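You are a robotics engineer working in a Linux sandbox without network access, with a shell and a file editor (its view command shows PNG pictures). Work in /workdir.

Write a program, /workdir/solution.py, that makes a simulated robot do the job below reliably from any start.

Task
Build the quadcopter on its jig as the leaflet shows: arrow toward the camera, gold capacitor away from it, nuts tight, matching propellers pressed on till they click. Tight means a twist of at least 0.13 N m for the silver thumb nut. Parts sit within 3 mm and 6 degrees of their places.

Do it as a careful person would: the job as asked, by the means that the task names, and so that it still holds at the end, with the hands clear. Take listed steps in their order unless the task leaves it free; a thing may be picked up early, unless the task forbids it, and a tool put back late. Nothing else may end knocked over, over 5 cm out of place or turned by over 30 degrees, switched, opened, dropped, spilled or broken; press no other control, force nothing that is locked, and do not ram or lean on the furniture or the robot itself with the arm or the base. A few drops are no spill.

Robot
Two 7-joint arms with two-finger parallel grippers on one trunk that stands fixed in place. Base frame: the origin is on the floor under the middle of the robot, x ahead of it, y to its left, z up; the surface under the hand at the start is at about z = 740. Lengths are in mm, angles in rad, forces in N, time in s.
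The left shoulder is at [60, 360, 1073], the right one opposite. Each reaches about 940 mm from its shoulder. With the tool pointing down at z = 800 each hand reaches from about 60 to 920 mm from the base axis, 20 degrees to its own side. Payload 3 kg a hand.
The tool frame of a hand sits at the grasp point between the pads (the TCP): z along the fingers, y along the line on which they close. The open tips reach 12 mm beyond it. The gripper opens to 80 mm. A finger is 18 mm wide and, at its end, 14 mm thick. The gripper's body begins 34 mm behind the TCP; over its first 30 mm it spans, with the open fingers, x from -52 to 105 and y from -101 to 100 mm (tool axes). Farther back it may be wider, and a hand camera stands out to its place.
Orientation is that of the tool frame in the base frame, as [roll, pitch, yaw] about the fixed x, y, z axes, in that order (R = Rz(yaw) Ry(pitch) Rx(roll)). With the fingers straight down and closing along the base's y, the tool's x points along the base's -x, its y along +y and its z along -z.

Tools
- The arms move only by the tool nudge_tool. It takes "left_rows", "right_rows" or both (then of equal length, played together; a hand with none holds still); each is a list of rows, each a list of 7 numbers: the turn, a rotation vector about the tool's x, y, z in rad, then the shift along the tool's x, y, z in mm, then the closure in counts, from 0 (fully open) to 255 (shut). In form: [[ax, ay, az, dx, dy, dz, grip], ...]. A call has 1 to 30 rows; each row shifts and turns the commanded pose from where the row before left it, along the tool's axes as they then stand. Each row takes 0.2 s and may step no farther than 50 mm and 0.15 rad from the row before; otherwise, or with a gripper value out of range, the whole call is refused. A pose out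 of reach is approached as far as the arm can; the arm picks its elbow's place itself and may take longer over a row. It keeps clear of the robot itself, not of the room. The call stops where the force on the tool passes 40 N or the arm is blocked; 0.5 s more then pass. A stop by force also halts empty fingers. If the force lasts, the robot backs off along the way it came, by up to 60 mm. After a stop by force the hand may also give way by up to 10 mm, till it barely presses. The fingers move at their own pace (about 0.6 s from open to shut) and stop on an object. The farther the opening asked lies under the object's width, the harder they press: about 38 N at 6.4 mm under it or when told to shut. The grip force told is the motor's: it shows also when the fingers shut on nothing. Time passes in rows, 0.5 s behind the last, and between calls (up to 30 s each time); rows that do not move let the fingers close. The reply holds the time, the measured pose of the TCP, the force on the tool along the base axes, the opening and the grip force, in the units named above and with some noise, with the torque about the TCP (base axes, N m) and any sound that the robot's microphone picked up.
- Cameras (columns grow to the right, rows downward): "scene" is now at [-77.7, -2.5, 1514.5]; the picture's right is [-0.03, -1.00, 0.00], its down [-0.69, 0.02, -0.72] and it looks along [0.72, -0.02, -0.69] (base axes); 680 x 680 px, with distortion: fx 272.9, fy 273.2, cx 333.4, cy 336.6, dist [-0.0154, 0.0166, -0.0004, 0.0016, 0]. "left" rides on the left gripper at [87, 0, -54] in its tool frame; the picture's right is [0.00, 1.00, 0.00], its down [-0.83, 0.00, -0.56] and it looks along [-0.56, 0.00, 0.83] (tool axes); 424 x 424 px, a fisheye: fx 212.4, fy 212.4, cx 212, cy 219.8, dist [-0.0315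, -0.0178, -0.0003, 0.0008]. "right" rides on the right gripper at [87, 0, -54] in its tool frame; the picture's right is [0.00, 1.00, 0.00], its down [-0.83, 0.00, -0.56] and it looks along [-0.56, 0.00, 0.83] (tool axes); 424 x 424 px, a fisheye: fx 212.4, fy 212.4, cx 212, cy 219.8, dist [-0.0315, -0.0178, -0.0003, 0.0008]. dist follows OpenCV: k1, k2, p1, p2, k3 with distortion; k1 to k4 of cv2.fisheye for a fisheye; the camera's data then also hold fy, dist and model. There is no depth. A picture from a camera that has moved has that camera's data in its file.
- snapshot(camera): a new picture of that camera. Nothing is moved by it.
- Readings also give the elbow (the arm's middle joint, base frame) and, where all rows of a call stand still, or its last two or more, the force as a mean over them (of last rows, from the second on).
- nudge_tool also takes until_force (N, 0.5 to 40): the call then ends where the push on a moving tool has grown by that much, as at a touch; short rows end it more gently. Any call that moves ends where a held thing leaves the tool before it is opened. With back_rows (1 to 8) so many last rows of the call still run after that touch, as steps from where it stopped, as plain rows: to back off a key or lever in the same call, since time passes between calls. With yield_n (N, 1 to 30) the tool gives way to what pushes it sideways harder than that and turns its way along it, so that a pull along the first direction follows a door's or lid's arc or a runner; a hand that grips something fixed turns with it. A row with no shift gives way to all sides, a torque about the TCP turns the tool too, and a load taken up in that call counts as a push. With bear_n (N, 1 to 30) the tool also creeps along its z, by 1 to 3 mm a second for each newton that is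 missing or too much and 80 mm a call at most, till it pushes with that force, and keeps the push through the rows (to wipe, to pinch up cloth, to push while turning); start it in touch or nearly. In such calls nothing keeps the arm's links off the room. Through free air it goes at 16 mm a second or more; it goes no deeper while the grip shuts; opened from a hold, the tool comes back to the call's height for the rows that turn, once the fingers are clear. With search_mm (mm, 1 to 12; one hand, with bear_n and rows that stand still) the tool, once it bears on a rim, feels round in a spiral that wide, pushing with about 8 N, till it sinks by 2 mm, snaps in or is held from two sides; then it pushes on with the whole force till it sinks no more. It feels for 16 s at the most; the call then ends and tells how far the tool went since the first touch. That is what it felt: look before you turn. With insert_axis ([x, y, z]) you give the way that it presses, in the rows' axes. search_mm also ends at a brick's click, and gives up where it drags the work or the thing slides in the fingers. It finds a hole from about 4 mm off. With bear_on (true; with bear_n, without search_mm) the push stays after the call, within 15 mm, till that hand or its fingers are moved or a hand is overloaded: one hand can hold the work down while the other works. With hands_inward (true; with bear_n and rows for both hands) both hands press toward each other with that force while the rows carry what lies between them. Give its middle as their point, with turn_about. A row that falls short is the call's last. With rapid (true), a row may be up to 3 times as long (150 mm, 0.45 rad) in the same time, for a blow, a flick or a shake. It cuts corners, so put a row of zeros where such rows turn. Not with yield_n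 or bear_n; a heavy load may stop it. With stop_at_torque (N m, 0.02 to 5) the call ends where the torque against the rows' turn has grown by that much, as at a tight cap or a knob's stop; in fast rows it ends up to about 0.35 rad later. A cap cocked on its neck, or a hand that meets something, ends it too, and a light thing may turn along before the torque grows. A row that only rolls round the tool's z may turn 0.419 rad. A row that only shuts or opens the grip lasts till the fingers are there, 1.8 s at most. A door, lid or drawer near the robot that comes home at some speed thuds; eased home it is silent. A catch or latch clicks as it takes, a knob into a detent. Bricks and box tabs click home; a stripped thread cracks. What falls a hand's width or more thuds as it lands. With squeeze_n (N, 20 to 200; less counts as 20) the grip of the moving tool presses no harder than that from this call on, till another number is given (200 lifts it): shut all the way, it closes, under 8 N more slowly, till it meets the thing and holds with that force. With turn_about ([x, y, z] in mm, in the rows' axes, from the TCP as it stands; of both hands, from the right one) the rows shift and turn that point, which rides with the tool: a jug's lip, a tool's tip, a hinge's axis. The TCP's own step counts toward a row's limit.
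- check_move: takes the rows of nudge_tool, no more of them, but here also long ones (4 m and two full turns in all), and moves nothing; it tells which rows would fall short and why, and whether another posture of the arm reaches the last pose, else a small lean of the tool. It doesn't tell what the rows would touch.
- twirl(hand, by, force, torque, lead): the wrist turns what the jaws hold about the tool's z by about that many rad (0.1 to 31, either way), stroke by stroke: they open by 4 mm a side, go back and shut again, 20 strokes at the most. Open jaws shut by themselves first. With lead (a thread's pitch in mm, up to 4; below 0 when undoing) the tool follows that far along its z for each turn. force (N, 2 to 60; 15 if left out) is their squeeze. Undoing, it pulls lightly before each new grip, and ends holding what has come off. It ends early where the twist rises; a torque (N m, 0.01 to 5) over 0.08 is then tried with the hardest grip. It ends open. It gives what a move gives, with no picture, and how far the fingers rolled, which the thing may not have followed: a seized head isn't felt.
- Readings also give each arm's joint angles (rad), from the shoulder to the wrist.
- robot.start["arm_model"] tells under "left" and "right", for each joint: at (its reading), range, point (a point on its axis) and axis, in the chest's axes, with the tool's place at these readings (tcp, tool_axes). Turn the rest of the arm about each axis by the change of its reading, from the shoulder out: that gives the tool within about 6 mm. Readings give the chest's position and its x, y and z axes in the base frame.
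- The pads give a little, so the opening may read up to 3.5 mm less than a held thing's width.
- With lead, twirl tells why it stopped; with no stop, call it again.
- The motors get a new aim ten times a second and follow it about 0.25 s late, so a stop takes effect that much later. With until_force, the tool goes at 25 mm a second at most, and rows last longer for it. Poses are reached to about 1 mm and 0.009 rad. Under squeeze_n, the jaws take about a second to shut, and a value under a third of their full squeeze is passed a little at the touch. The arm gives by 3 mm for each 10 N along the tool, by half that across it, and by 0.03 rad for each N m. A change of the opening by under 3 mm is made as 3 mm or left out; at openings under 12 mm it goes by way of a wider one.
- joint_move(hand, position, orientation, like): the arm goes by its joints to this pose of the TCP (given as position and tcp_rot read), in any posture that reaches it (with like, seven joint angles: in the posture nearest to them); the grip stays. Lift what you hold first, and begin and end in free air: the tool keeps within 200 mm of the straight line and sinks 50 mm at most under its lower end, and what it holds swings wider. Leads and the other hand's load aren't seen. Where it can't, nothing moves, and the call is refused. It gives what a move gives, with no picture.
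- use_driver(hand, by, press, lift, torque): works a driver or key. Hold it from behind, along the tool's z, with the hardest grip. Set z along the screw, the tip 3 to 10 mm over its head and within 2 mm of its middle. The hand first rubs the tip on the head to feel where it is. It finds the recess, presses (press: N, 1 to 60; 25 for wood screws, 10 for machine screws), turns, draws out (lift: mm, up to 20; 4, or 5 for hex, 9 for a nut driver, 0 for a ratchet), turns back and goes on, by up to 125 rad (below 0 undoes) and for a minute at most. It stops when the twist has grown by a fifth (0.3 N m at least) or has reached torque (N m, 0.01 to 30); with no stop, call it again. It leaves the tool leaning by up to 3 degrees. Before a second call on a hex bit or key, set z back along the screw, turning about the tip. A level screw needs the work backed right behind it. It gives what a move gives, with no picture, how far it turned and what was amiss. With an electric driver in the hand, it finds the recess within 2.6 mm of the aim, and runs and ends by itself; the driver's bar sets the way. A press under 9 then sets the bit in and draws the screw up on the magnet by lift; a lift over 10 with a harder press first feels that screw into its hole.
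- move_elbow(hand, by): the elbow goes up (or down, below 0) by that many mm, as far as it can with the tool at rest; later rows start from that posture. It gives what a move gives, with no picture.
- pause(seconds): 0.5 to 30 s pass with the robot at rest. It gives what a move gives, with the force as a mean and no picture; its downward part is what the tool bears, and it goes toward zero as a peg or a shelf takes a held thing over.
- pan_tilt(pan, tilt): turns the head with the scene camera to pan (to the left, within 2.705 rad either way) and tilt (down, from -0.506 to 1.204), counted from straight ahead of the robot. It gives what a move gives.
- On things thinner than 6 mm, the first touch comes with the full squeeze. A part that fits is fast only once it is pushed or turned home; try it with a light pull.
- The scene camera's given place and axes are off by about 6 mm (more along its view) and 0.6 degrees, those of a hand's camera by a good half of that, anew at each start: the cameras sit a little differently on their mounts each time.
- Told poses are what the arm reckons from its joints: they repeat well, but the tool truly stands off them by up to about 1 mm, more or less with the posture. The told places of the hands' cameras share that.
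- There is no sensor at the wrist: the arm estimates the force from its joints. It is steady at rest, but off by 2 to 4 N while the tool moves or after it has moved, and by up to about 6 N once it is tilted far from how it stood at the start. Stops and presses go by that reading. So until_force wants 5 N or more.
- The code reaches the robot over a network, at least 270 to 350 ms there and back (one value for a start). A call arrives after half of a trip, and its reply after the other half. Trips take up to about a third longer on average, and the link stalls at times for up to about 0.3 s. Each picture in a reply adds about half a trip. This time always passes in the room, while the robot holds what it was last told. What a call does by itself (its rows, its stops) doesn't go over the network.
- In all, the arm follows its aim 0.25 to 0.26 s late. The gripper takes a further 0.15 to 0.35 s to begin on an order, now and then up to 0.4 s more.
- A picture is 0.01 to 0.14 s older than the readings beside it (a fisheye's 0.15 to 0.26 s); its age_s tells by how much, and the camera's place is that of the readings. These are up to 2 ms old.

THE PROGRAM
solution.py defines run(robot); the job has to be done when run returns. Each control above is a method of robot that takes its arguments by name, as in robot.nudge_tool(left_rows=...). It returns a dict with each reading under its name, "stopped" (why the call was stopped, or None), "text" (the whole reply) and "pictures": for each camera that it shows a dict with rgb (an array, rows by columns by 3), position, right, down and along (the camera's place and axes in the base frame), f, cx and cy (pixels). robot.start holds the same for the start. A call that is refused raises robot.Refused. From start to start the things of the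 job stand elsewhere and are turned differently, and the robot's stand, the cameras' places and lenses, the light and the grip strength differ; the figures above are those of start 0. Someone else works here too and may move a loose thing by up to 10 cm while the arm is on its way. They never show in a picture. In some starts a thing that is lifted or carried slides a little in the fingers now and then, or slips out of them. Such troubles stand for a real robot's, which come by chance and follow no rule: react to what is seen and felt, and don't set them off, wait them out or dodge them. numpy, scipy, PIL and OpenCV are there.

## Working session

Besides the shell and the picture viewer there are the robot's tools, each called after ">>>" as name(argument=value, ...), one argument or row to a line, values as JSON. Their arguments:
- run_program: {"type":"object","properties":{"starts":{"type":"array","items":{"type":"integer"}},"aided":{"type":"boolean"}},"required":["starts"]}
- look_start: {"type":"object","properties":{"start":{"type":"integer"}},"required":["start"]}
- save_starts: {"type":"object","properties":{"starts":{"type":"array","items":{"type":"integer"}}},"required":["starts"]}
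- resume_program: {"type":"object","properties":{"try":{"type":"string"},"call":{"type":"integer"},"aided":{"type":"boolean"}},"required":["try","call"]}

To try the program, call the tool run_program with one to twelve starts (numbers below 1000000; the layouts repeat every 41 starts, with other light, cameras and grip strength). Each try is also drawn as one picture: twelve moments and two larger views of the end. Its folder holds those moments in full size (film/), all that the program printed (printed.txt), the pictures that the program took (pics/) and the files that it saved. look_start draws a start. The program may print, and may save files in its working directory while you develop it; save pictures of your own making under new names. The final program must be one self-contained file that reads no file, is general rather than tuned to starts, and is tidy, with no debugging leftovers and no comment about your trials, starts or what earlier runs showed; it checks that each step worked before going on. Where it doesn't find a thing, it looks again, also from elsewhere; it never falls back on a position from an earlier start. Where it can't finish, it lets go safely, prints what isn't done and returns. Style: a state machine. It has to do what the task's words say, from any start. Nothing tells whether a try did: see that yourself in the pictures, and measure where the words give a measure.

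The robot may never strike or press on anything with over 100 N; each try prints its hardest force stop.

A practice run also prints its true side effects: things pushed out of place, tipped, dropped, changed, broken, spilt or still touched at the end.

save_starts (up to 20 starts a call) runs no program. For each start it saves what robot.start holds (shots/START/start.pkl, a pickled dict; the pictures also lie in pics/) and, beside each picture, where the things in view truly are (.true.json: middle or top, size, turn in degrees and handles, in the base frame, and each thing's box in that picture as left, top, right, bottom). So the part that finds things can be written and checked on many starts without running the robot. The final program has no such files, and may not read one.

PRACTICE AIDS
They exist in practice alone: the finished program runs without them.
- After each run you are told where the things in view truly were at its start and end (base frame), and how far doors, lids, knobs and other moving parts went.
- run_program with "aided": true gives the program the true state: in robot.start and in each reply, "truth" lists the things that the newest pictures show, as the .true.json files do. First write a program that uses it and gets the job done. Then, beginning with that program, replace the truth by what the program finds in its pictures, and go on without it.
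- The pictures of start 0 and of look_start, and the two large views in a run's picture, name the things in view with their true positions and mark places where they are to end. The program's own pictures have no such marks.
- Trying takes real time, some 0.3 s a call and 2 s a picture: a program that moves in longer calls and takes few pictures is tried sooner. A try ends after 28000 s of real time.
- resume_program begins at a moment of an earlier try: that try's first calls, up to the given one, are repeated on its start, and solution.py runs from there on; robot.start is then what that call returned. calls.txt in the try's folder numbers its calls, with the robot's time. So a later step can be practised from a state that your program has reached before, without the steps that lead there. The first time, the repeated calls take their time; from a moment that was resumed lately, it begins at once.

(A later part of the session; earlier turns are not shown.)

```bash
cd /workdir; cat dev/mk.sh; wc -l src/*.py; cat src/d_hand.py
```

```text
#!/bin/bash
# usage: mk.sh 'python code that updates CFG'
cd /workdir
cat src/*.py > solution.py
if [ "$1" != "final" ]; then python3 - "$1" <<'P'
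import sys
open('/workdir/solution.py','a').write(open('/workdir/dev/hooks.py').read().replace('#CFG#',sys.argv[1]))
P
fi
python3 -m py_compile solution.py && rm -rf __pycache__
  174 src/a_geom.py
  306 src/b_models.py
  423 src/c_vision.py
  167 src/d_hand.py
  213 src/e_plan.py
  579 src/f_job.py
 1862 total
# ---------------------------------------------------------------- moving

ARM_LENGTH, WRIST_BACK, WRIST_OUT = 719.0, 207.0, 88.0
TWIST_RANGE = np.radians([-203, 105])
ELBOW_STRAIGHT = 0.467                          # the fourth joint's angle at the arm's full stretch
PLAY = np.array([0.55] * 3 + [0.005] * 3)       # how far the tool may rest from its commanded pose
SHUT, OPEN = 0.0, 80.0


def tool_pose(position, heading, lean=0.0):
    """Fingers down and the camera looking along heading; lean swings the finger tips that way."""
    return flat(*position, heading) @ spin((0, np.pi - lean, 0))


def looking_at(target, heading, lean, distance):
    """The tool's pose from which its camera has the target in view, clear of the fingers."""
    sight = np.array([-np.sin(0.42), 0, np.cos(0.42)])
    return tool_pose(target, heading, lean) @ pose(-distance * sight - MOUNT[:3, 3])


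def backed(tool, distance):
    return tool @ pose((0, 0, -distance))


def heading_of(tool):
    return float(np.arctan2(-tool[0, 1], tool[1, 1]))


class Dropped(Exception):
    """The part has slipped out of the fingers."""


class Hand:
    """One arm with its gripper and camera."""

    def __init__(self, robot, side):
        self.robot, self.side = robot, side
        self.sign = 1 if side == "left" else -1
        self.shoulder = np.add(robot.start["chest position"], robot.start["arm_model"][side]["point"][0])
        self.home = list(robot.start[f"{side}_joint angles"])
        self.mount = MOUNT
        self.opening = OPEN
        self.load = 0           # the width of what it holds
        self.heard = ""
        self.aim = np.eye(4)
        self._read(robot.start)
        self.aim = self.tool

    def _read(self, reply):
        turn = Rotation.from_euler("xyz", reply[f"{self.side}_tcp_rot"]).as_matrix()
        self.tool = pose(reply[f"{self.side}_position"], turn)
        self.gap, self.joints = reply[f"{self.side}_finger_gap"], reply[f"{self.side}_joint angles"]
        self.force = np.array(reply[f"{self.side}_force"])
        self.heard += reply.get("heard") or ""
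        self.aim = self.tool @ step(np.clip(step_of(inv(self.tool) @ self.aim), -PLAY, PLAY))
        return reply

    def _shoulder_from(self, tools):
        return np.einsum("...ji,...j->i...", tools[..., :3, :3], self.shoulder - tools[..., :3, 3])

    def twist(self, tools):
        """The last joint's angle with the tool at these poses."""
        x, y, _ = self._shoulder_from(tools)
        middle = TWIST_RANGE.mean()
        return wrap(np.arctan2(self.sign * y, x) - middle) + middle

    def _slack(self, tools):
        x, y, z = self._shoulder_from(tools)
        return ARM_LENGTH - np.hypot(np.hypot(x, y) - WRIST_OUT, z + WRIST_BACK)

    def spare_reach(self, tools):
        """How many mm the arm could still stretch at these poses (below 0: it doesn't get there)."""
        allowed = np.abs(self.twist(tools) - TWIST_RANGE.mean()) < np.ptp(TWIST_RANGE) / 2
        return np.where(allowed & (self.sign * tools[..., 1, 3] > -280), self._slack(tools), -1)

    def within_reach(self, tool, spare=2):
        """The pose, drawn in as far as it takes to keep the elbow bent."""
        return pose(unit(self.shoulder - tool[:3, 3]) * max(spare - self._slack(tool), 0)) @ tool

    def _parts(self, tool):
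        """A pose as position, heading and tilt, with the heading counted the way the wrist can turn."""
        x, y, _ = tool[:3, 3] - self.shoulder
        twist = self.twist(tool)
        if abs(wrap(twist - self.twist(self.aim))) < 0.3:
            # Turning a nut can leave the wrist wound beyond its usual range.
            twist = self.joints[6] + wrap(twist - self.joints[6])
        about = np.arctan2(y, x) + self.sign * twist
        heading = about + wrap(heading_of(tool) - about)
        return np.concatenate([tool[:3, 3], [heading], step_of(inv(tool_pose((0, 0, 0), heading)) @ tool)[3:]])

    def _play(self, poses, **options):
        """Send the rows that lead through these poses; tells whether nothing held the tool up."""
        grip = round(255 * (1 - self.opening / OPEN))
        for first in range(0, len(poses), 30):
            chain = [self.aim] + poses[first:first + 30]
            rows = [[*map(float, np.roll(step_of(inv(a) @ b), 3)), grip] for a, b in zip(chain, chain[1:])]
            self.aim = chain[-1]
            reply = self._read(self.robot.nudge_tool(**{f"{self.side}_rows": rows}, **options))
            if self.load and (self.gap < self.load - 6 or "left the tool" in (reply["stopped"] or "")):
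                raise Dropped
            if reply["stopped"] or self.off(chain[-1]) > 10:
                return False
        return True

    def move(self, *goals, pace=40.0, **options):
        """Go straight from goal to goal, at most pace mm a row."""
        poses, start = [], self._parts(self.aim)
        for goal in goals:
            end = self._parts(goal)
            turn = abs(end[3] - start[3]) + length(end[4:] - start[4:])
            rows = int(max(length(end[:3] - start[:3]) / pace, turn / 0.125)) + 1
            poses += [tool_pose(part[:3], part[3]) @ spin(part[4:]) for part in np.linspace(start, end, rows + 1)[1:]]
            start = end
        return self._play([self.within_reach(tool) for tool in poses], **options)

    def stay(self, rows=1, **options):
        return self._play([self.aim] * rows, **options)

    def off(self, goal):
        """How far the tool is from a pose, in units of its play."""
        return np.abs(step_of(inv(self.tool) @ goal) / PLAY).max()

    def settle(self, goal):
        """Take up what is left of the way to the goal; tells whether the tool is there."""
        for _ in range(3):
            if self.off(goal) < 1.15:
                break
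            self.move(goal)
        return self.off(goal) < 8

    def travel(self, goal, height, pace=40.0):
        """Go up to that height, across on the robot's side of the work, and down to the goal."""
        def over(tool, radius=np.inf):
            out = tool[:2, 3] - self.shoulder[:2]
            spot = self.shoulder[:2] + out * min(1, radius / length(out))
            return pose((*spot, max(height, tool[2, 3])), tool[:3, :3])

        if self.joints[3] < ELBOW_STRAIGHT:
            # An elbow that has gone past straight doesn't come back by moves of the tool.
            self.move(raised(over(self.aim), 60), pace=pace)
            self.unwind(over(self.aim, 730))
        way = [over(self.aim), over(goal), goal]
        if abs(self._parts(goal)[3] - self._parts(self.aim)[3]) > 0.3 or length((goal - self.aim)[:2, 3]) > 120:
            way[1:1] = [over(self.aim, 730), over(goal, 730)]
        return self.move(*way, pace=pace) and self.settle(goal)

    def unwind(self, goal):
        """Go by the joints to a pose in free air, in the posture that is most like the one at the start."""
        turn = Rotation.from_matrix(goal[:3, :3]).as_euler("xyz")
        with suppress(self.robot.Refused):
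            self._read(self.robot.joint_move(hand=self.side, position=goal[:3, 3].tolist(),
                                             orientation=turn.tolist(), like=self.home))

    def set_fingers(self, opening):
        self.opening, self.load = opening, 0
        return self.stay(2)

    def twirl(self, **options):
        """Tells how far the fingers rolled, and whether they met the torque asked for."""
        reply = self._read(self.robot.twirl(hand=self.side, **options))
        self.opening, self.load = self.gap, 0
        return reply["fingers rolled"], "torque asked" in (reply["stopped"] or "")

    def look(self):
        return View(self.robot.snapshot(camera=self.side)["pictures"][self.side], self.gap, self.mount)
```

```bash
cd /workdir; cat dev/p_elbow.py; ls runs 2>/dev/null | tail -5; ls
```

```text
u2 = Up(open('/workdir/runs/041_start21/states/656_align.pkl', 'rb')); u2.robot = None; S = u2.load()[0].hand.aim
h = job.hands[1]; job.hand = h; h.opening = 30
for rep in range(2):
    job.travel(h, S); dbg('AT', h.tool[:3, 3], h.joints)
    for k in range(12):
        far = raised(S @ pose((0, 20 + 1.5 * k, 0)), 6)
        h._play([raised(S @ pose((0, 11, 0)), 3), far]); dbg('OUT', k, h._slack(far), h.tool[:3, 3], h.joints)
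        h._play([S @ pose((0, 11, 0)), S]); dbg('BACK', h.tool[:3, 3], h.joints)
        if h.joints[3] < ELBOW_STRAIGHT: break
    if rep: h.move(backed(h.aim, 42), pace=14); dbg('BACKED', h.tool[:3, 3], h.joints)
    job.park(h); dbg('PARKED', h.tool[:3, 3], h.joints)
job.travel(h, S)
for side in (22, -22, 40, -22, 60, 0):
    h.move(raised(S @ pose((0, side, 0)), 6), pace=20); dbg('CLIPPED', side, h.tool[:3, 3], h.joints, h._slack(h.tool))
job.park(h)
041_start20
041_start21
041_start24
041_start27
042_start21
dev
pics
runs
shots
solution.py
src
start0
```

```bash
cd /workdir; cat src/f_job.py
```

```text
# ---------------------------------------------------------------- the job

TABLE_GUESS = 740.0
HOVER = 5.0                     # of a part over the posts that take it
TOUCH, SIDE_PUSH, PRESS = 7.0, 18.0, 33.0       # N
RUNNING, SNUG, FIRM = 0.15, 0.2, 0.35           # N m
# Where to try a part that doesn't go on at once, ahead of and beside where the pictures put its seat.
SHIFTS = [(0, 0), (-1.2, 0), (1.2, 0), (0, 1.1), (0, -1.1), (-2.2, 0), (2.2, 0)]
TRIES = 9
# Where to look over the table, for the left hand and mirrored for the right: x, y, heading, lean.
SURVEY = [(620, 70, 0, 0), (660, 250, 0, 0), (660, 440, 0, 0), (840, 410, 0, 0.35), (850, 190, 0, 0.35)]
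WIDER_SURVEY = [(760, 170, -1.3, 0), (760, 380, -1.3, 0), (680, 560, 0, 0), (840, 550, 0, 0.35), (760, 380, 1.0, 0)]
# How to look at one place from all sides: heading, lean.
SIDES = [(0, 0.45), (0, 0), (1.2, 0), (-1.2, 0.25), (-1.9, 0), (-3.0, -0.1)]


class Job:
    """The state machine. Each state is a method that returns the next one."""

    def __init__(self, robot):
        self.robot = robot
        self.hands = [Hand(robot, "left"), Hand(robot, "right")]
        self.hand = self.hands[0]
        self.steps = leaflet()
        self.arms, self.nuts, self.propellers = ([step_ for step_ in self.steps if step_.kind in kinds]
                                                 for kinds in (ARMS.values(), [NUT], PROPELLERS.values()))
        self.table = TABLE_GUESS
        self.jig = self.ground = None
        self.loose = []
        self.step = self.thing = self.move = None
        self.held = None        # the part's pose in the tool's frame
        self.seat = None        # where it is to go, as the hand that holds it sees it
        self.lost = None        # where a part was last, that is now unaccounted for
        self.mishaps = []
        self.slack = False      # the present nut is to be left loose for a while
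        self.tries = self.misses = self.rounds = 0

    def run(self):
        state = self.find_jig
        while state:
            try:
                state = state()
            except Dropped:
                state = self.recover
            except self.robot.Refused as refusal:
                print(f"The robot refused a call: {refusal}")
                state = None
        self.finish()

    # -------- what is known of the table

    def fixed(self):
        return [thing for thing in [self.jig] + [step.part for step in self.steps] if thing]

    def scene(self, *without):
        return [thing.shape for thing in self.fixed() + self.loose if thing not in without]

    def surroundings(self, *without):
        points = [thing.frame for thing in self.fixed() + self.loose if thing not in without]
        points += [self.ground.wood(), self.ground.leaflet(self.jig.place[0, 3] + 115)]
        return Surroundings(np.vstack(points), self.table, self.mishaps)

    def base(self):
        return self.step.base.part if self.step.base else self.jig

    def target(self):
        return self.base().place @ self.step.seat

    def is_missing(self, kind):
        needed = sum(step.kind is kind and not step.part for step in self.steps)
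        return needed > sum(thing.kind is kind for thing in self.loose)

    def is_seated(self, thing):
        seat = thing.kind.like(self.target(), thing.place)
        off = thing.middle - apply(seat, thing.kind.middle)
        return (length(off[:2]) < 2.7 and -5 < off[2] < self.step.play
                and length(step_of(inv(seat) @ thing.place)[3:]) < np.radians(5.5))

    def find_seated(self, views, place):
        """Take in a part that the views show on the present seat, about this place; tells whether there is one."""
        kind = self.step.kind
        sideways = 2 if kind in ARMS.values() or self.step.base else 0.6
        place, agreed = refine(views, place, kind.solids, self.scene(), [0.6, sideways, 2, 0.01, 0.01, 0.02])
        thing = Thing(kind, righted(place, kind.middle))
        if agreed < 0.35 or not self.is_seated(thing):
            return False
        self.loose.append(thing)
        for view in views:
            view.explain([thing.shape])
        return True

    def review(self, views):
        """Account for the known things in the views, and forget those that are gone from their places."""
        for view in views:
            view.explain([thing.shape for thing in self.fixed()])
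        for thing in list(self.loose):
            score = likeness([view for view in views if view.shows(thing.middle, 300)], thing.kind, thing.place)
            if score is not None and score < 0.08:
                self.loose.remove(thing)
        for view in views:
            view.explain([thing.shape for thing in self.loose])

    def add_missing(self, views):
        """Take in the parts that are unaccounted for, and the lie of the table."""
        for kind in filter(self.is_missing, KINDS):
            self.loose += discover(views, kind, self.scene(), self.table, tumbled=self.tries and kind is self.step.kind)
        for view in views:
            self.ground.add(view)

    def rests(self, thing, attitude=pose(), roominess=100):
        """The stations on the bare table where a part can be set down, cheapest first."""
        kind, surroundings = thing.kind, self.surroundings(thing)
        room = self.ground.bare(surroundings.points)
        spots = self.ground.points[::4, ::4][room[::4, ::4] > 25]
        spots = spots[np.min([length((spots - hand.shoulder)[:, :2]) for hand in self.hands], axis=0) < 770]
        costs = (4 + roominess / np.minimum(room[self.ground.cells(spots)], 120)
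                 + (length(spots - thing.middle) + length(spots - self.target()[:3, 3])) / 200)
        yaws = np.arange(0, 2 * np.pi if tilt_of(attitude) else kind.period or 0.1, np.pi / 4)
        for number, yaw in itertools.product(np.argsort(costs), yaws):
            place = flat(*spots[number], yaw) @ pose(-apply(attitude, kind.middle) * (1, 1, 0)) @ attitude
            if room[self.ground.cells(apply(place, kind.frame))].min() > 14:
                yield Station(kind, place, surroundings, costs[number])

    # -------- moves that several states make

    def park(self, hand):
        goal = tool_pose((640, 590 * hand.sign, self.table + 250), 0)
        if length((hand.tool - goal)[:3, 3]) > 20 and hand.travel(goal, self.table + 150) and abs(hand.joints[2]) > 1:
            hand.unwind(goal)

    def travel(self, hand, goal):
        """Go there over all that lies on the table, with the other hand out of the way."""
        self.park(self.hands[hand is self.hands[0]])
        top = max([self.table + BOLT_TOP] + [thing.frame[:, 2].max() for thing in self.fixed() + self.loose])
        bulk = [solid.corners for solid in hand_hull(SHUT, round(hand.opening))]
        if hand.load:
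            bulk.append(apply(self.held, self.thing.kind.frame))
        ups = np.linspace(hand.aim[2, :3], goal[2, :3], 5)
        lowest = (np.vstack(bulk) @ ups.T / length(ups)).min()
        return hand.travel(goal, top - lowest + (13 if hand.load else 40), pace=25 if hand.load else 40)

    def is_free(self, hand, tool, surroundings):
        return hand.spare_reach(tool) > 3 and surroundings.clearance(tool, SHUT, round(hand.opening)) > 8

    def tour(self, hand, tools):
        """The views from these poses."""
        hand.opening, views = OPEN, []
        for tool in tools:
            if self.ground is None or self.is_free(hand, tool, self.surroundings()):
                self.travel(hand, tool)
                views.append(hand.look())
        return views

    def overlook(self, hand, vantages):
        return self.tour(hand, [looking_at((x, y * hand.sign, self.table), heading * hand.sign, lean, 255)
                                for x, y, heading, lean in vantages])

    def circle(self, hand, point, distance, sides=SIDES):
        middle = (*point[:2], self.table + FRAME_TOP)
        return self.tour(hand, [looking_at(middle, heading * hand.sign, lean, distance) for heading, lean in sides])

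    def take_hold(self):
        """Lower the open fingers over the part and shut them; tells whether they are round it."""
        hand, pick = self.hand, self.move.pick
        hand.move(backed(pick, 40))
        if hand.move(backed(pick, 14), pace=5, until_force=TOUCH) and hand.move(pick, pace=2, until_force=TOUCH):
            hand.settle(pick)
        if length((hand.tool - pick)[:3, 3]) < 3.5:
            hand.set_fingers(SHUT)
        return abs(hand.gap - self.move.grip.width + 1) < 3

    def back_off(self):
        """Open the fingers a little, and draw the hand straight back."""
        self.hand.set_fingers(self.move.grip.opening)
        self.hand.move(backed(self.hand.aim, 42), pace=14)

    def lower_away(self):
        """Set the held part straight down, wherever the hand is."""
        hand = self.hand
        hand.load, self.lost = 0, hand.tool[:3, 3]
        hand.move(raised(hand.aim, self.table - hand.aim[2, 3]), pace=4, until_force=TOUCH)
        self.back_off()

    def holding(self, place):
        """The tool's pose that has the held part at this place."""
        return self.thing.kind.like(place, self.move.put @ self.held) @ inv(self.held)

    def above_seat(self):
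        return (self.hand.tool @ self.held)[2, 3] - self.seat[2, 3]

    def retry(self, why, state=None):
        """Count a mishap, and go on with the given state or take the step up again from its start."""
        print(f"{self.step.name}: {why}")
        self.tries += 1
        return state or self.take_stock

    # -------- getting to know the place

    def find_jig(self):
        for vantage in [(750, 30, 0, 0.1)] + SURVEY + WIDER_SURVEY:
            for hand in self.hands:
                found = discover(self.overlook(hand, [vantage]), JIG, [], self.table)
                if found:
                    self.jig = Thing(JIG, flat(*found[0].place[:2, 3], self.table, yaw_of(found[0].place)))
                    return self.calibrate
        print("The jig is nowhere to be seen.")
        return None

    def calibrate(self):
        places = []
        for hand in self.hands:
            views = self.circle(hand, self.jig.place[:3, 3], 165)
            result = calibrate(views, self.jig.place)
            result = result or calibrate(views + self.circle(hand, self.jig.place[:3, 3], 200), self.jig.place)
            if not result:
                print(f"The {hand.side} camera doesn't make out the jig.")
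                return None
            hand.mount, self.jig.place = result
            places.append(self.jig.place)
        self.jig.place = places[0] @ step(step_of(inv(places[0]) @ places[1]) / 2)
        self.table = self.jig.place[2, 3]
        return self.survey

    def survey(self):
        views = [view for hand in self.hands[::-1] for view in self.overlook(hand, SURVEY)]
        self.ground = Ground(self.table)
        self.review(views)
        self.add_missing(views)
        return self.next_step

    # -------- finding a part

    def next_step(self):
        if self.step in self.nuts and all(nut.part for nut in self.nuts):
            return self.straighten_arm if self.slack else self.true_up
        self.step = next((step_ for step_ in self.steps if not step_.part), None)
        self.tries, self.lost, self.mishaps = 0, None, []
        return self.take_stock if self.step else self.centre_frame

    def take_stock(self):
        return self.search if self.is_missing(self.step.kind) else self.choose_part

    def search(self):
        """Look from more and more places until all parts of the wanted kind are accounted for."""
        hands = sorted(self.hands, key=lambda hand: hand is not self.hand)
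        rounds = [(self.circle, hand, self.lost, 190) for hand in hands if self.lost is not None]
        rounds += [(self.overlook, hand, vantages) for vantages in (SURVEY, WIDER_SURVEY) for hand in hands]
        rounds += [(self.circle, hand, self.jig.place[:3, 3] + (0, 70 * hand.sign, 0), 190) for hand in hands]
        for look, *where in rounds:
            views = look(*where)
            self.review(views)
            near = [view for view in views if view.shows(self.target()[:3, 3], 260)]
            if near and not any(self.is_seated(thing) for thing in self.loose if thing.kind is self.step.kind):
                self.find_seated(near, raised(self.target(), self.step.play - 2.5))
            self.add_missing(views)
            if not self.is_missing(self.step.kind):
                break
        return self.choose_part

    def choose_part(self):
        """Settle which part goes on next and how, unless one sits on the seat already."""
        step_, target = self.step, self.target()
        things = sorted((thing for thing in self.loose if thing.kind is step_.kind),
                        key=lambda thing: (not self.is_seated(thing), length(thing.middle - self.jig.middle)))
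        seated = things and self.is_seated(things[0])
        if seated and step_.fast:
            step_.part = things[0]
            self.loose.remove(step_.part)
            return self.next_step
        if self.tries >= TRIES:
            return None
        choices = [(hand, grip) for grip in grips(step_.kind) for hand in self.hands]
        for self.thing in things[:1] if seated else things:
            surroundings = self.surroundings(self.thing)
            source, seat = (Station(step_.kind, place, surroundings) for place in (self.thing.place, target))
            if seated:
                # A nut is turned about the hand's axis, so only the upright grip will do.
                self.move = link(source, source, choices[:2] if step_.kind is NUT else choices, 90)
            else:
                self.move = tilt_of(self.thing.place) < 0.02 and plan(choices, source, seat, self.rests(self.thing))
                self.move = self.move or salvage(self.hands, self.thing, source,
                                                 partial(self.rests, self.thing, roominess=3000))
            if self.move:
                self.hand = self.move.hand
                return self.measure_part
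        self.loose = [thing for thing in self.loose if thing not in things]
        self.tries += 2
        return self.retry("there is no way to take the part where it lies" if things else "the part isn't to be seen")

    def measure_part(self):
        """Look at the part from two sides, the second time from right over the grip."""
        hand, thing, kind, move = self.hand, self.thing, self.thing.kind, self.move
        hand.opening = move.grip.opening
        above, surroundings = backed(move.pick, 45), self.surroundings()
        level = flat(0, 0, 0, heading_of(above))
        aside = [pose(apply(level, shift)) @ above for shift in
                 ((70, 0, 20), (50, 0, 45), (0, 60, 15), (0, -60, 15), (-15, 60, 40), (-15, -60, 40), (-50, 0, 20))]
        aside = next((tool for tool in aside if self.is_free(hand, tool, surroundings)), raised(above, 60))
        self.travel(hand, aside)
        views = [hand.look()]
        hand.move(pose((*above[:2, 3], aside[2, 3]), above[:3, :3]), above)
        views.append(hand.look())
        self.loose.remove(thing)
        self.review(views)
        sway = kind.sway * (tilt_of(thing.place) > 0.02)
        rough = climb(views, kind, [thing.place], self.table - 1, sway)
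        place, agreed = pinpoint(views, kind, rough, self.scene(), sway)
        if agreed < AGREED or (likeness(views[-1:], kind, place) or 1) < 0.08:
            self.mishaps.append(move.pick)
            self.lost, state = thing.middle, self.retry("the part isn't where it was seen")
            self.add_missing(views)
            return state
        place = raised(place, max(self.table - 0.3 - apply(place, kind.frame)[:, 2].min(), 0))
        pick = kind.like(place, thing.place) @ inv(thing.place) @ move.pick
        # The hand keeps its slant, and its fingers stay over the table.
        pick[:3, :3] = (flat(0, 0, 0, heading_of(pick) - heading_of(move.pick)) @ move.pick)[:3, :3]
        pick = raised(pick, max(self.table - 0.3 - tip_height(pick, move.grip.opening), 0))
        change, move.pick, thing.place = step_of(inv(move.pick) @ pick), pick, place
        self.loose.append(thing)
        for view in views:
            view.explain([thing.shape])
        self.add_missing(views)
        if np.abs(change / ([5] * 3 + [0.1] * 3)).max() > 1 or not self.is_clear(pick):
            return self.retry("the part lies differently than it seemed")
        return self.grasp

    def is_clear(self, pick):
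        grip = self.move.grip
        return self.surroundings(self.thing).clearance(pick, grip.width, grip.opening) > -1.5

    # -------- moving a part

    def grasp(self):
        hand, thing, grip, pick = self.hand, self.thing, self.move.grip, self.move.pick
        if not self.take_hold():
            self.mishaps.append(pick)
            self.back_off()
            return self.retry("the fingers didn't get round the part as they should")
        self.held = inv(hand.tool) @ thing.kind.like(thing.place, pick @ inv(grip.tool))
        self.held[1, 3] = inv(grip.tool)[1, 3]
        hand.load, self.misses = grip.width, 0
        self.loose.remove(thing)
        if self.is_seated(thing):
            self.seat = self.target()
            return self.press_home if self.step.base else self.slacken if self.slack else self.tighten
        hand.move(raised(hand.aim, 12), pace=4)
        return self.set_down if self.move.aside else self.carry

    def recover(self):
        """Get the empty hand clear of where the part fell."""
        self.lost = self.hand.tool[:3, 3]
        self.back_off()
        return self.retry("the part slipped out of the fingers")

    def set_aside(self):
        """Find a rest for the part in the fingers."""
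        self.thing.place = self.hand.tool @ self.held
        self.move.put = (best_put(self.rests(self.thing), self.hand, self.move.grip) or (0, self.move.pick))[1]
        return self.set_down

    def set_down(self):
        hand, put = self.hand, self.move.put
        if not self.travel(hand, raised(put, 16)):
            self.mishaps.append(put)
            self.lower_away()
            return self.retry("the hand didn't get to where the part was to rest")
        if not hand.move(raised(put, 1), pace=1.5, until_force=TOUCH):
            hand.move(raised(hand.aim, 1.5))
        self.thing.place = put @ inv(self.move.grip.tool)
        if self.move.grip.rest is None:
            self.loose.append(self.thing)
        else:
            self.lost = self.thing.middle
        self.back_off()
        self.tries += 0.5
        return self.take_stock

    def carry(self):
        if self.travel(self.hand, raised(self.holding(self.target()), self.step.post + HOVER)):
            return self.align
        self.mishaps.append(self.move.put)
        return self.retry("the hand didn't get over the seat", self.set_aside)

    # -------- fitting a part

    def check_hold(self, view):
        """Bring the part's pose in the fingers up to date; tells whether it is still held squarely."""
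        solids, place, pads = self.thing.kind.solids, view.tool @ self.held, view.tool @ pose((0, 0, 6))
        # The hand's own camera can't tell how a round part leans toward it.
        pivot = 0.06 if self.thing.kind.period else 0.002
        fits = [refine([view], place, solids, [], [0.3, 0.5, 0.3, 0.01, pivot / 6, 0.02], pads, (5, 3, 2))]
        for slide in (0, 3, 6):
            slid, agreed = refine([view], raised(place, -slide), solids, [], [0.7, 0.5, 2, 0.01, pivot, 0.02], pads)
            fits.append((slid, agreed - 0.12))
        place, agreed = max(fits, key=lambda fit: fit[1])
        if agreed > 0.3:
            self.held = inv(view.tool) @ place
        return agreed > 0.3 and length(step_of(self.held @ self.move.grip.tool)[3:]) < 0.14

    def align(self):
        """Put the part right over its posts, by pictures that show both."""
        hand, base, views = self.hand, self.base(), []
        start, spreads = hand.aim, [0.4] * 3 + [0.001] * 3
        if self.step.base:
            # The blades hide the motor, and its arm has some play on the bolt.
            spreads = [0.6, 2, 0.4, 0.001, 0.001, 0.02]
            for side in (22, -22):
                hand.move(hand.within_reach(raised(start @ pose((0, side, 0)), 6), 7), pace=20)
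                views.append(hand.look())
            hand.move(start, pace=20)
        views.append(hand.look())
        if not self.check_hold(views[-1]):
            return self.retry("the part has slid in the fingers", self.set_aside)
        for view in views:
            view.hand = view.tool, view.hand[1] + [solid.moved(self.held) for solid in self.thing.kind.solids]
        place, agreed = refine(views, base.place, base.kind.solids, self.scene(base), spreads)
        if self.step.base and agreed > AGREED:
            base.place = place
        self.seat = (place if agreed > AGREED else base.place) @ self.step.seat
        hover = raised(self.holding(self.seat), self.step.post + HOVER)
        hand.move(hover)
        hand.settle(hover)
        return self.insert

    def sinks(self):
        """Lower the part again and again, so that a chamfer can lead it; tells whether it gets down to its seat."""
        stalls = 0
        while stalls < 2 and self.above_seat() > self.step.play:
            height = self.above_seat()
            self.hand.move(raised(self.hand.aim, -height - 2), pace=1.5, until_force=TOUCH)
            stalls += height - self.above_seat() < 0.5
        return stalls < 2 and length((self.hand.tool @ self.held - self.seat)[:2, 3]) < 3.5

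    def insert(self):
        """Lower the part onto its posts; where it lands on their tops, try it a little to each side."""
        hand, step_, start = self.hand, self.step, self.hand.aim
        for ahead, aside in SHIFTS:
            shifted = pose(apply(flat(0, 0, 0, heading_of(start)), (ahead, aside, 0))) @ start
            hand.settle(shifted)
            if self.sinks():
                return self.press_home if step_.base else self.let_go
            hand.move(raised(hand.aim, start[2, 3] - hand.aim[2, 3]), pace=3)
        self.misses += 1
        return self.retry("the part doesn't go down on its posts", self.align if self.misses < 2 else self.set_aside)

    def press_home(self):
        """Press the propeller down harder and harder till it clicks, giving way to what pushes sideways."""
        hand = self.hand
        hand.heard = ""
        for _ in range(16):
            free = hand.move(pose((*0.08 * hand.force[:2], -2.5)) @ hand.aim, pace=1)
            if "snap" in hand.heard or hand.force[2] > PRESS or not free:
                break
        hand.stay(2)
        for _ in range(5):
            if hand.force[2] > TOUCH:
                hand.move(raised(hand.aim, 0.45 * hand.force[2]), pace=2)
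        self.step.fast = "snap" in hand.heard
        return self.let_go if self.step.fast else self.retry("the propeller didn't click", self.let_go)

    def tighten(self):
        """Run the nut down its thread with a light grip; it is tight once it resists a short stroke with a hard one."""
        hand, step_, resisted, strokes = self.hand, self.step, False, 0
        while strokes < 8:
            hard = resisted or step_.thread < 1
            if hard:
                rolled, resisted = hand.twirl(by=1.5, force=60, torque=SNUG)
            else:
                rolled, resisted = hand.twirl(by=min(step_.thread, 31), force=30, torque=RUNNING, lead=THREAD_PITCH)
            if hard and resisted and rolled < 1:
                hand.twirl(by=1.2, force=60, torque=FIRM)
                step_.fast, step_.play, step_.thread = True, 2.5, 0
                return self.let_go
            if rolled < 0.1 and not resisted:
                break
            step_.thread -= rolled
            strokes += hard
        return self.retry("the nut doesn't get tight", self.let_go)

    def slacken(self):
        self.hand.twirl(by=-1.5, force=60, lead=-THREAD_PITCH)
        self.step.fast = True
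        return self.let_go

    def let_go(self):
        self.thing.place = raised(self.seat, np.clip(self.above_seat(), 0, self.step.play - 2.5))
        self.back_off()
        return self.inspect

    def inspect(self):
        """See where the part has ended."""
        if self.find_seated([self.hand.look()], self.thing.place):
            return self.choose_part
        self.lost = self.thing.middle
        return self.retry("the part doesn't seem to sit on its seat")

    # -------- setting the motor arms straight

    def look_over(self):
        """Bring the places of the motor arms and the propellers up to date; tells how the frame lies in its jig."""
        views = self.circle(self.hand, self.jig.place[:3, 3], 200, SIDES[:3])
        for part in [step_.part for step_ in self.arms + self.propellers if step_.part]:
            place, agreed = refine(views, part.place, part.kind.solids, self.scene(part),
                                   [0.6, 3, 0.4, 0.001, 0.001, 0.03])
            part.place = place if agreed > AGREED else part.place
        return refine(views, self.jig.place, FRAME, self.scene(self.jig) + [(self.jig.place, STAND)],
                      [0.5, 0.5, 0.5, 0.001, 0.001, 0.02])[0]

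    def motor_offsets(self):
        """How far the motors stand aside of their places on the frame."""
        frame = self.look_over()
        return np.array([(inv(frame @ arm.seat) @ arm.part.place)[1, 3] for arm in self.arms])

    def push_motor(self, arm, offset):
        """Take a motor arm by its motor, and push it across by as much as it is off."""
        station = Station(MOTOR, arm.place, self.surroundings(arm))
        move = link(station, station, [(hand, grip) for grip in grips(MOTOR) for hand in self.hands], 90)
        if not move:
            return
        self.move, self.hand, hand = move, move.hand, move.hand
        hand.opening = move.grip.opening
        if self.travel(hand, backed(move.pick, 40)) and self.take_hold():
            start, at_rest, way = hand.tool, hand.force, -np.sign(offset) * arm.place[:3, 1]
            for _ in range(16):
                hand.move(pose(1.5 * way) @ hand.aim)
                push = (at_rest - hand.force) @ way
                if push > SIDE_PUSH or (hand.tool - start)[:3, 3] @ way - 0.06 * push > abs(offset) - 0.3:
                    break
            hand.move(pose(-0.3 * max(push - 3, 0) * way) @ hand.aim)
        self.back_off()

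    def rework(self, nut):
        """Take a nut up again: to slacken it, or to tighten it after that."""
        self.loose.append(nut.part)
        self.step, self.slack, self.tries = nut, not self.slack, 0
        nut.part, nut.fast = None, False
        return self.choose_part

    def true_up(self):
        """Turning the nuts shakes the motor arms on their bolts: slacken the nut of any that has ended crooked."""
        offsets = np.abs(self.motor_offsets())
        self.rounds += 1
        if offsets.max() > 2 and self.rounds <= 5:
            return self.rework(self.nuts[offsets.argmax()])
        self.step = None
        return self.next_step

    def straighten_arm(self):
        corner = self.nuts.index(self.step)
        for _ in range(5):
            offset = self.motor_offsets()[corner]
            if abs(offset) < 0.9:
                break
            self.push_motor(self.arms[corner].part, offset)
        return self.rework(self.step)

    def centre_frame(self):
        """Nuts and propellers leave the frame turned as far as the jig lets it: push it back to the middle."""
        for _ in range(4):
            self.look_over()
            offsets = [(inv(self.jig.place @ step_.base.seat) @ step_.part.place)[1, 3] for step_ in self.propellers]
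            askew = (max(offsets) + min(offsets)) / 2
            if abs(askew) < 0.6 or np.abs(offsets).max() < 2:
                return None
            self.push_motor(self.arms[-1].part, askew)
        print("The frame may still be turned in its jig.")
        return None

    def finish(self):
        if self.hand.load:
            self.lower_away()
        for hand in self.hands:
            self.park(hand)
        undone = [step.name for step in self.steps if not step.part or (self.slack and step is self.step)]
        print("Not done: " + ", ".join(undone) if undone else "The quadcopter is built.")


def run(robot):
    Job(robot).run()
```

```bash
cd /workdir; cat dev/hooks.py; cat src/a_geom.py | head -60; cat runs/042_start21/printed.txt | cut -c1-200 | tail -80
```

```text
# ======== development hooks
import pickle, time, os, sys, builtins
np.set_printoptions(precision=2, suppress=True, linewidth=200)
CFG = dict(stop=None, resume=None, skip=[], only=None)
#CFG#
_LOG = open('log.txt', 'w')
def dbg(*a):
    builtins.print(*a, file=_LOG, flush=True)
def print(*a):
    dbg('   PRINT', *a); builtins.print(*a)
def fmt(m):
    v = step_of(m); return np.r_[v[:3], np.degrees(v[3:])]
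class Spy:
    def __init__(s, robot):
        s.r = robot; s.start = robot.start; s.n = CFG.get('call0', 0); s.truth = robot.start.get('truth'); s.pics = []
    def __getattr__(s, name):
        f = getattr(s.r, name)
        if not callable(f) or isinstance(f, type): return f
        def call(**k):
            r = f(**k); s.n += 1
            if 'truth' in r: s.truth = r['truth']
            if name == 'snapshot':
                s.last = (s.n, r['pictures'][k['camera']])
                return r
            side = k.get('hand') or ('left' if 'left_rows' in k else 'right')
            extra = {a: b for a, b in r.items() if a not in ('text', 'pictures', 'truth', 'clock', 'chest position', 'chest axes', 'head pan, tilt', 'arm_model') and not a.startswith(('left_', 'right_')) and 'joints allow' not in a and b is not None}
            opts = {a: b for a, b in k.items() if not a.endswith('_rows')}
            extra.pop('stops so far', None)
            q = r.get(side + '_joint angles')
            if q and (abs(q[2]) > 1.1 or q[1] < 0) and s.n > 3: extra['q'] = q
            if opts or extra or CFG.get('verbose') or _NOW[0] in ('press_home',) or _PUSH[0]:
                dbg(f'   #{s.n} t{r.get("clock")} {name} {opts} -> p{r.get(side+"_position")} F{r.get(side+"_force")} M{r.get(side+"_moment")} g{r.get(side+"_finger_gap")}/{r.get(side+"_gripper_force")}', {a: str(b)[:(60 if 'as much as was asked' in str(b) else 400)] for a, b in extra.items()})
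            return r
        return call
_refine = refine
def refine(views, place, solids, others, spreads, axes=None, reaches=(6, 4, 2.5, 2)):
    out, agreed = _refine(views, place, solids, others, spreads, axes, reaches)
    name = [k.name for k in KINDS + [JIG] if k.solids is solids] or ['frame']
    dbg('   refine', name, [getattr(v, 'n', 0) for v in views], 'd', fmt(inv(place) @ out), 'at', fmt(out)[[0, 1, 2, 5]], f'tilt {np.degrees(tilt_of(out)):.0f} agreed {agreed:.2f}')
    _FITS.append(dict(views=[(getattr(v, 'n', 0), v.camera, v.tool, getattr(v, 'gap', 80)) for v in views], place=place, out=out, kind=name, spreads=spreads, agreed=agreed, axes=axes,
                      others=[(p, [k.name for k in KINDS + [JIG] if k.solids is s]) for p, s in others]))
    return out, agreed
_FITS = []; _NOW = ['']
_look = Hand.look
def look(self):
    v = _look(self); v.n = self.robot.last[0]; v.gap = self.gap
    _VIEWS.append((v.n, self.side, self.gap, self.mount, self.robot.truth))
    return v
_VIEWS = []
Hand.look = look
_RNG = np.random.default_rng(CFG.get('seed', int(time.time() * 1e3) % 100000 + os.getpid()))
_DROP = dict(arm=False, done=set())
_play = Hand._play
def play(self, poses, **options):
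    if _DROP['arm'] and len(poses) > 4:
        _DROP['arm'] = False
        k = int(_RNG.integers(2, min(len(poses), 25)))
        if CFG.get('spin'):
            k = max(k // 2, 2); _play(self, poses[:k]); a = _RNG.uniform(0, 6.28)
            self.move(raised(self.aim, 45)); g = self.aim @ spin(np.array([np.cos(a), np.sin(a), 0]) * _RNG.uniform(*CFG['spin']))
            self.move(g); poses = [self.aim] * 8; k = 1
        chain = [self.aim] + poses[:k + 3]
        rows = [[*map(float, np.roll(step_of(inv(a) @ b), 3)), 255 if i < k else 60] for i, (a, b) in enumerate(zip(chain, chain[1:]))]
        rows += [[0] * 6 + [60]] * 2
        self.aim = chain[-1]
        self._read(self.robot.nudge_tool(**{f'{self.side}_rows': rows}))
        self.opening = self.gap
        dbg(f'   INDUCED DROP at row {k} of {len(poses)}', poses[min(k + 1, len(poses) - 1)][:3, 3])
        raise Dropped
    return _play(self, poses, **options)
Hand._play = play
_twirl = Hand.twirl
def twirl(self, **options):
    if CFG.get('notwirl'):
        self.set_fingers(30); return 0.1, True
    def nuts():
        self.look(); return [(t['centre'][2], t['yaw']) for t in self.robot.truth or [] if 'nut' in t['name'] and length(np.subtract(t['centre'], self.tool[:3, 3])) < 25]
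    before = nuts() if self.load and self.robot.truth else ''
    out = _twirl(self, **options)
    if self.robot.truth: dbg('   NUT', before, out, nuts())
    return out
Hand.twirl = twirl
_over = Job.look_over
def look_over(self):
    out = _over(self)
    off = lambda base, steps: np.array([(inv(base @ (s.base or s).seat) @ s.part.place)[1, 3] for s in steps if s.part])
    dbg('   OFFSETS frame', off(out, self.arms), 'jig', off(self.jig.place, self.arms), 'props', off(self.jig.place, self.propellers[-1:] + self.propellers[:-1]), 'slack', self.slack, 'round', self.rounds)
    dbg('   PROPS', [tuple(fmt(s.part.place)[[0, 1, 2, 5]].round(1)) for s in self.propellers if s.part])
    if self.robot.truth: dbg('   TRUTH', [(t['name'], t['centre'][:2], t['yaw']) for t in self.robot.truth if 'arm' in t['name'] or 'prop' in t['name']])
    return out
Job.look_over = look_over
_PUSH = [False]; _push = Job.push_motor
def push_motor(self, arm, offset):
    dbg('   PUSH', fmt(arm.place)[:2], round(offset, 2)); _PUSH[0] = CFG.get('pushlog'); _push(self, arm, offset); _PUSH[0] = False
Job.push_motor = push_motor
class Pk(pickle.Pickler):
    def persistent_id(s, o):
        if isinstance(o, Kind): return ('kind', o.name)
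        if isinstance(o, Spy): return ('robot',)
        if isinstance(o, type) and o.__name__ in ('Job', 'Hand', 'Thing', 'Step', 'Ground', 'Move', 'Grip', 'View', 'Solid', 'Hold'): return ('class', o.__name__)
class Up(pickle.Unpickler):
    def persistent_load(s, i):
        if i[0] == 'kind': return [k for k in KINDS + [JIG] if k.name == i[1]][0]
        if i[0] == 'robot': return s.robot
        return globals()[i[1]]
def save(job, state, path):
    with open(path, 'wb') as f: Pk(f).dump((job, state))
def run(robot):
    if CFG.get('auto'):
        c = [(abs(float(l.split()[1]) - robot.start['clock']), r, int(l.split()[0])) for r in CFG['auto'] for l in open(f'/workdir/runs/{r}/calls.txt') if l[0].isdigit() and os.path.exists(f"/workdir/runs/{r}/states/{l.split()[0]}_{CFG.get('state', 'choose_part')}.pkl")]
        _, r, n = min(c); CFG.update(call0=n, resume=f"/workdir/runs/{r}/states/{n}_{CFG.get('state', 'choose_part')}.pkl"); dbg('AUTO', min(c))
    spy = Spy(robot); t0 = time.time(); first = None
    if CFG['resume']:
        u = Up(open(CFG['resume'], 'rb')); u.robot = spy; job, name = u.load()
        exec(CFG.get('patch', '')); state = getattr(job, name)
    else:
        job = Job(spy); state = job.find_jig
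    os.makedirs('states', exist_ok=True)
    try:
        while state:
            name = _NOW[0] = state.__name__
            dbg(f'[{spy.n}] {name} {job.step.name if job.step else ""} ({time.time()-t0:.0f}s cpu {time.process_time():.0f})')
            if name in ('align', 'insert', 'tighten', 'press_home', 'choose_part', 'search', 'recover', 'inspect', 'survey', 'measure_part', 'true_up', 'straighten_arm', 'centre_frame') or not job.step: save(job, name, f'states/{spy.n}_{name}.pkl')
            if name == 'measure_part' and first is None: first = job.step
            if CFG['stop'] and eval(CFG['stop']): return
            if name == 'carry' and CFG.get('drop') and job.step.name not in _DROP['done']:
                _DROP['done'].add(job.step.name); _DROP['arm'] = bool(eval(CFG['drop']))
            try:
                state = state()
            except Dropped:
                dbg('   DROPPED', job.step.name, name, job.hand.tool[:3, 3]); state = job.recover
            except robot.Refused as e:
                print('REFUSED', e); state = None
            if name == 'calibrate':
                for h in job.hands: dbg('   mount', fmt(inv(MOUNT) @ h.mount))
                dbg('   jig', fmt(job.jig.place))
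            if name in ('survey', 'search'):
                for t in job.loose:
                    if name == 'survey' or t.kind is job.step.kind: dbg('   ', t.kind.name, fmt(t.place)[[0, 1, 2, 5]], f'tilt {np.degrees(tilt_of(t.place)):.0f}')
                if CFG['only'] and name == 'survey': job.steps = [s for s in job.steps if any(o in s.name for o in CFG['only'])]
            if name == 'choose_part' and state and state.__name__ == 'measure_part':
                m = job.move; dbg('   plan', m.hand.side, 'grip', fmt(inv(tool_pose((0,0,0),0)) @ m.grip.tool), f'open {m.grip.opening - m.grip.width:.0f} cost {m.cost:.1f}', f'ASIDE {m.put[:3,3]}' if m.aside else '', f'twist {np.degrees(m.hand.twist(m.pick)):.0f} spare {m.hand.spare_reach(m.pick):.0f}')
            if name == 'grasp' and job.hand.load: dbg('   held', fmt(job.held @ job.move.grip.tool), 'gap', job.hand.gap)
            if name in ('align', 'insert', 'press_home') and job.hand.load and job.held is not None and job.seat is not None: dbg('   part vs seat', fmt(inv(job.thing.kind.like(job.seat, job.hand.tool @ job.held)) @ job.hand.tool @ job.held), 'held', fmt(job.held @ job.move.grip.tool))
        dbg(f'[{spy.n}] finish')
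        job.finish()
    finally:
        pickle.dump((_FITS, _VIEWS), open('fits.pkl', 'wb'))
"""Builds the quadcopter on its jig.

The hands' cameras find the parts by their colours and fit shape models to their edges. The state machine (Job) then
goes through the leaflet: it chooses a hand and a grip, measures the part, takes it, sets it over its posts by sight,
lowers it by feel, makes it fast and looks at the result. A step that fails is taken up again from a fresh look.
"""
import itertools
from contextlib import suppress
from dataclasses import dataclass
from functools import cached_property, lru_cache, partial

import cv2
import numpy as np
from scipy.spatial.transform import Rotation

# ---------------------------------------------------------------- poses (4 x 4 matrices, mm)


def pose(position=(0, 0, 0), rotation=None):
    matrix = np.eye(4)
    matrix[:3, 3] = position
    if rotation is not None:
        matrix[:3, :3] = rotation
    return matrix


def spin(vector):
    """A pure turn by a rotation vector."""
    return pose(rotation=Rotation.from_rotvec(vector).as_matrix())


def flat(x, y, z=0.0, yaw=0.0):
    """An upright pose."""
    return pose((x, y, z)) @ spin((0, 0, yaw))


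def step(vector):
    """A pose from three shifts and a rotation vector."""
    return pose(vector[:3]) @ spin(vector[3:])


def step_of(matrix):
    return np.append(matrix[:3, 3], Rotation.from_matrix(matrix[:3, :3]).as_rotvec())


def inv(matrix):
    back = matrix[:3, :3].T
    return pose(-back @ matrix[:3, 3], back)


def apply(matrix, points):
    return np.asarray(points, float) @ matrix[:3, :3].T + matrix[:3, 3]


def yaw_of(matrix):
    return float(np.arctan2(matrix[1, 0], matrix[0, 0]))


def wrap(angle, period=2 * np.pi):
    return (angle + period / 2) % period - period / 2
```

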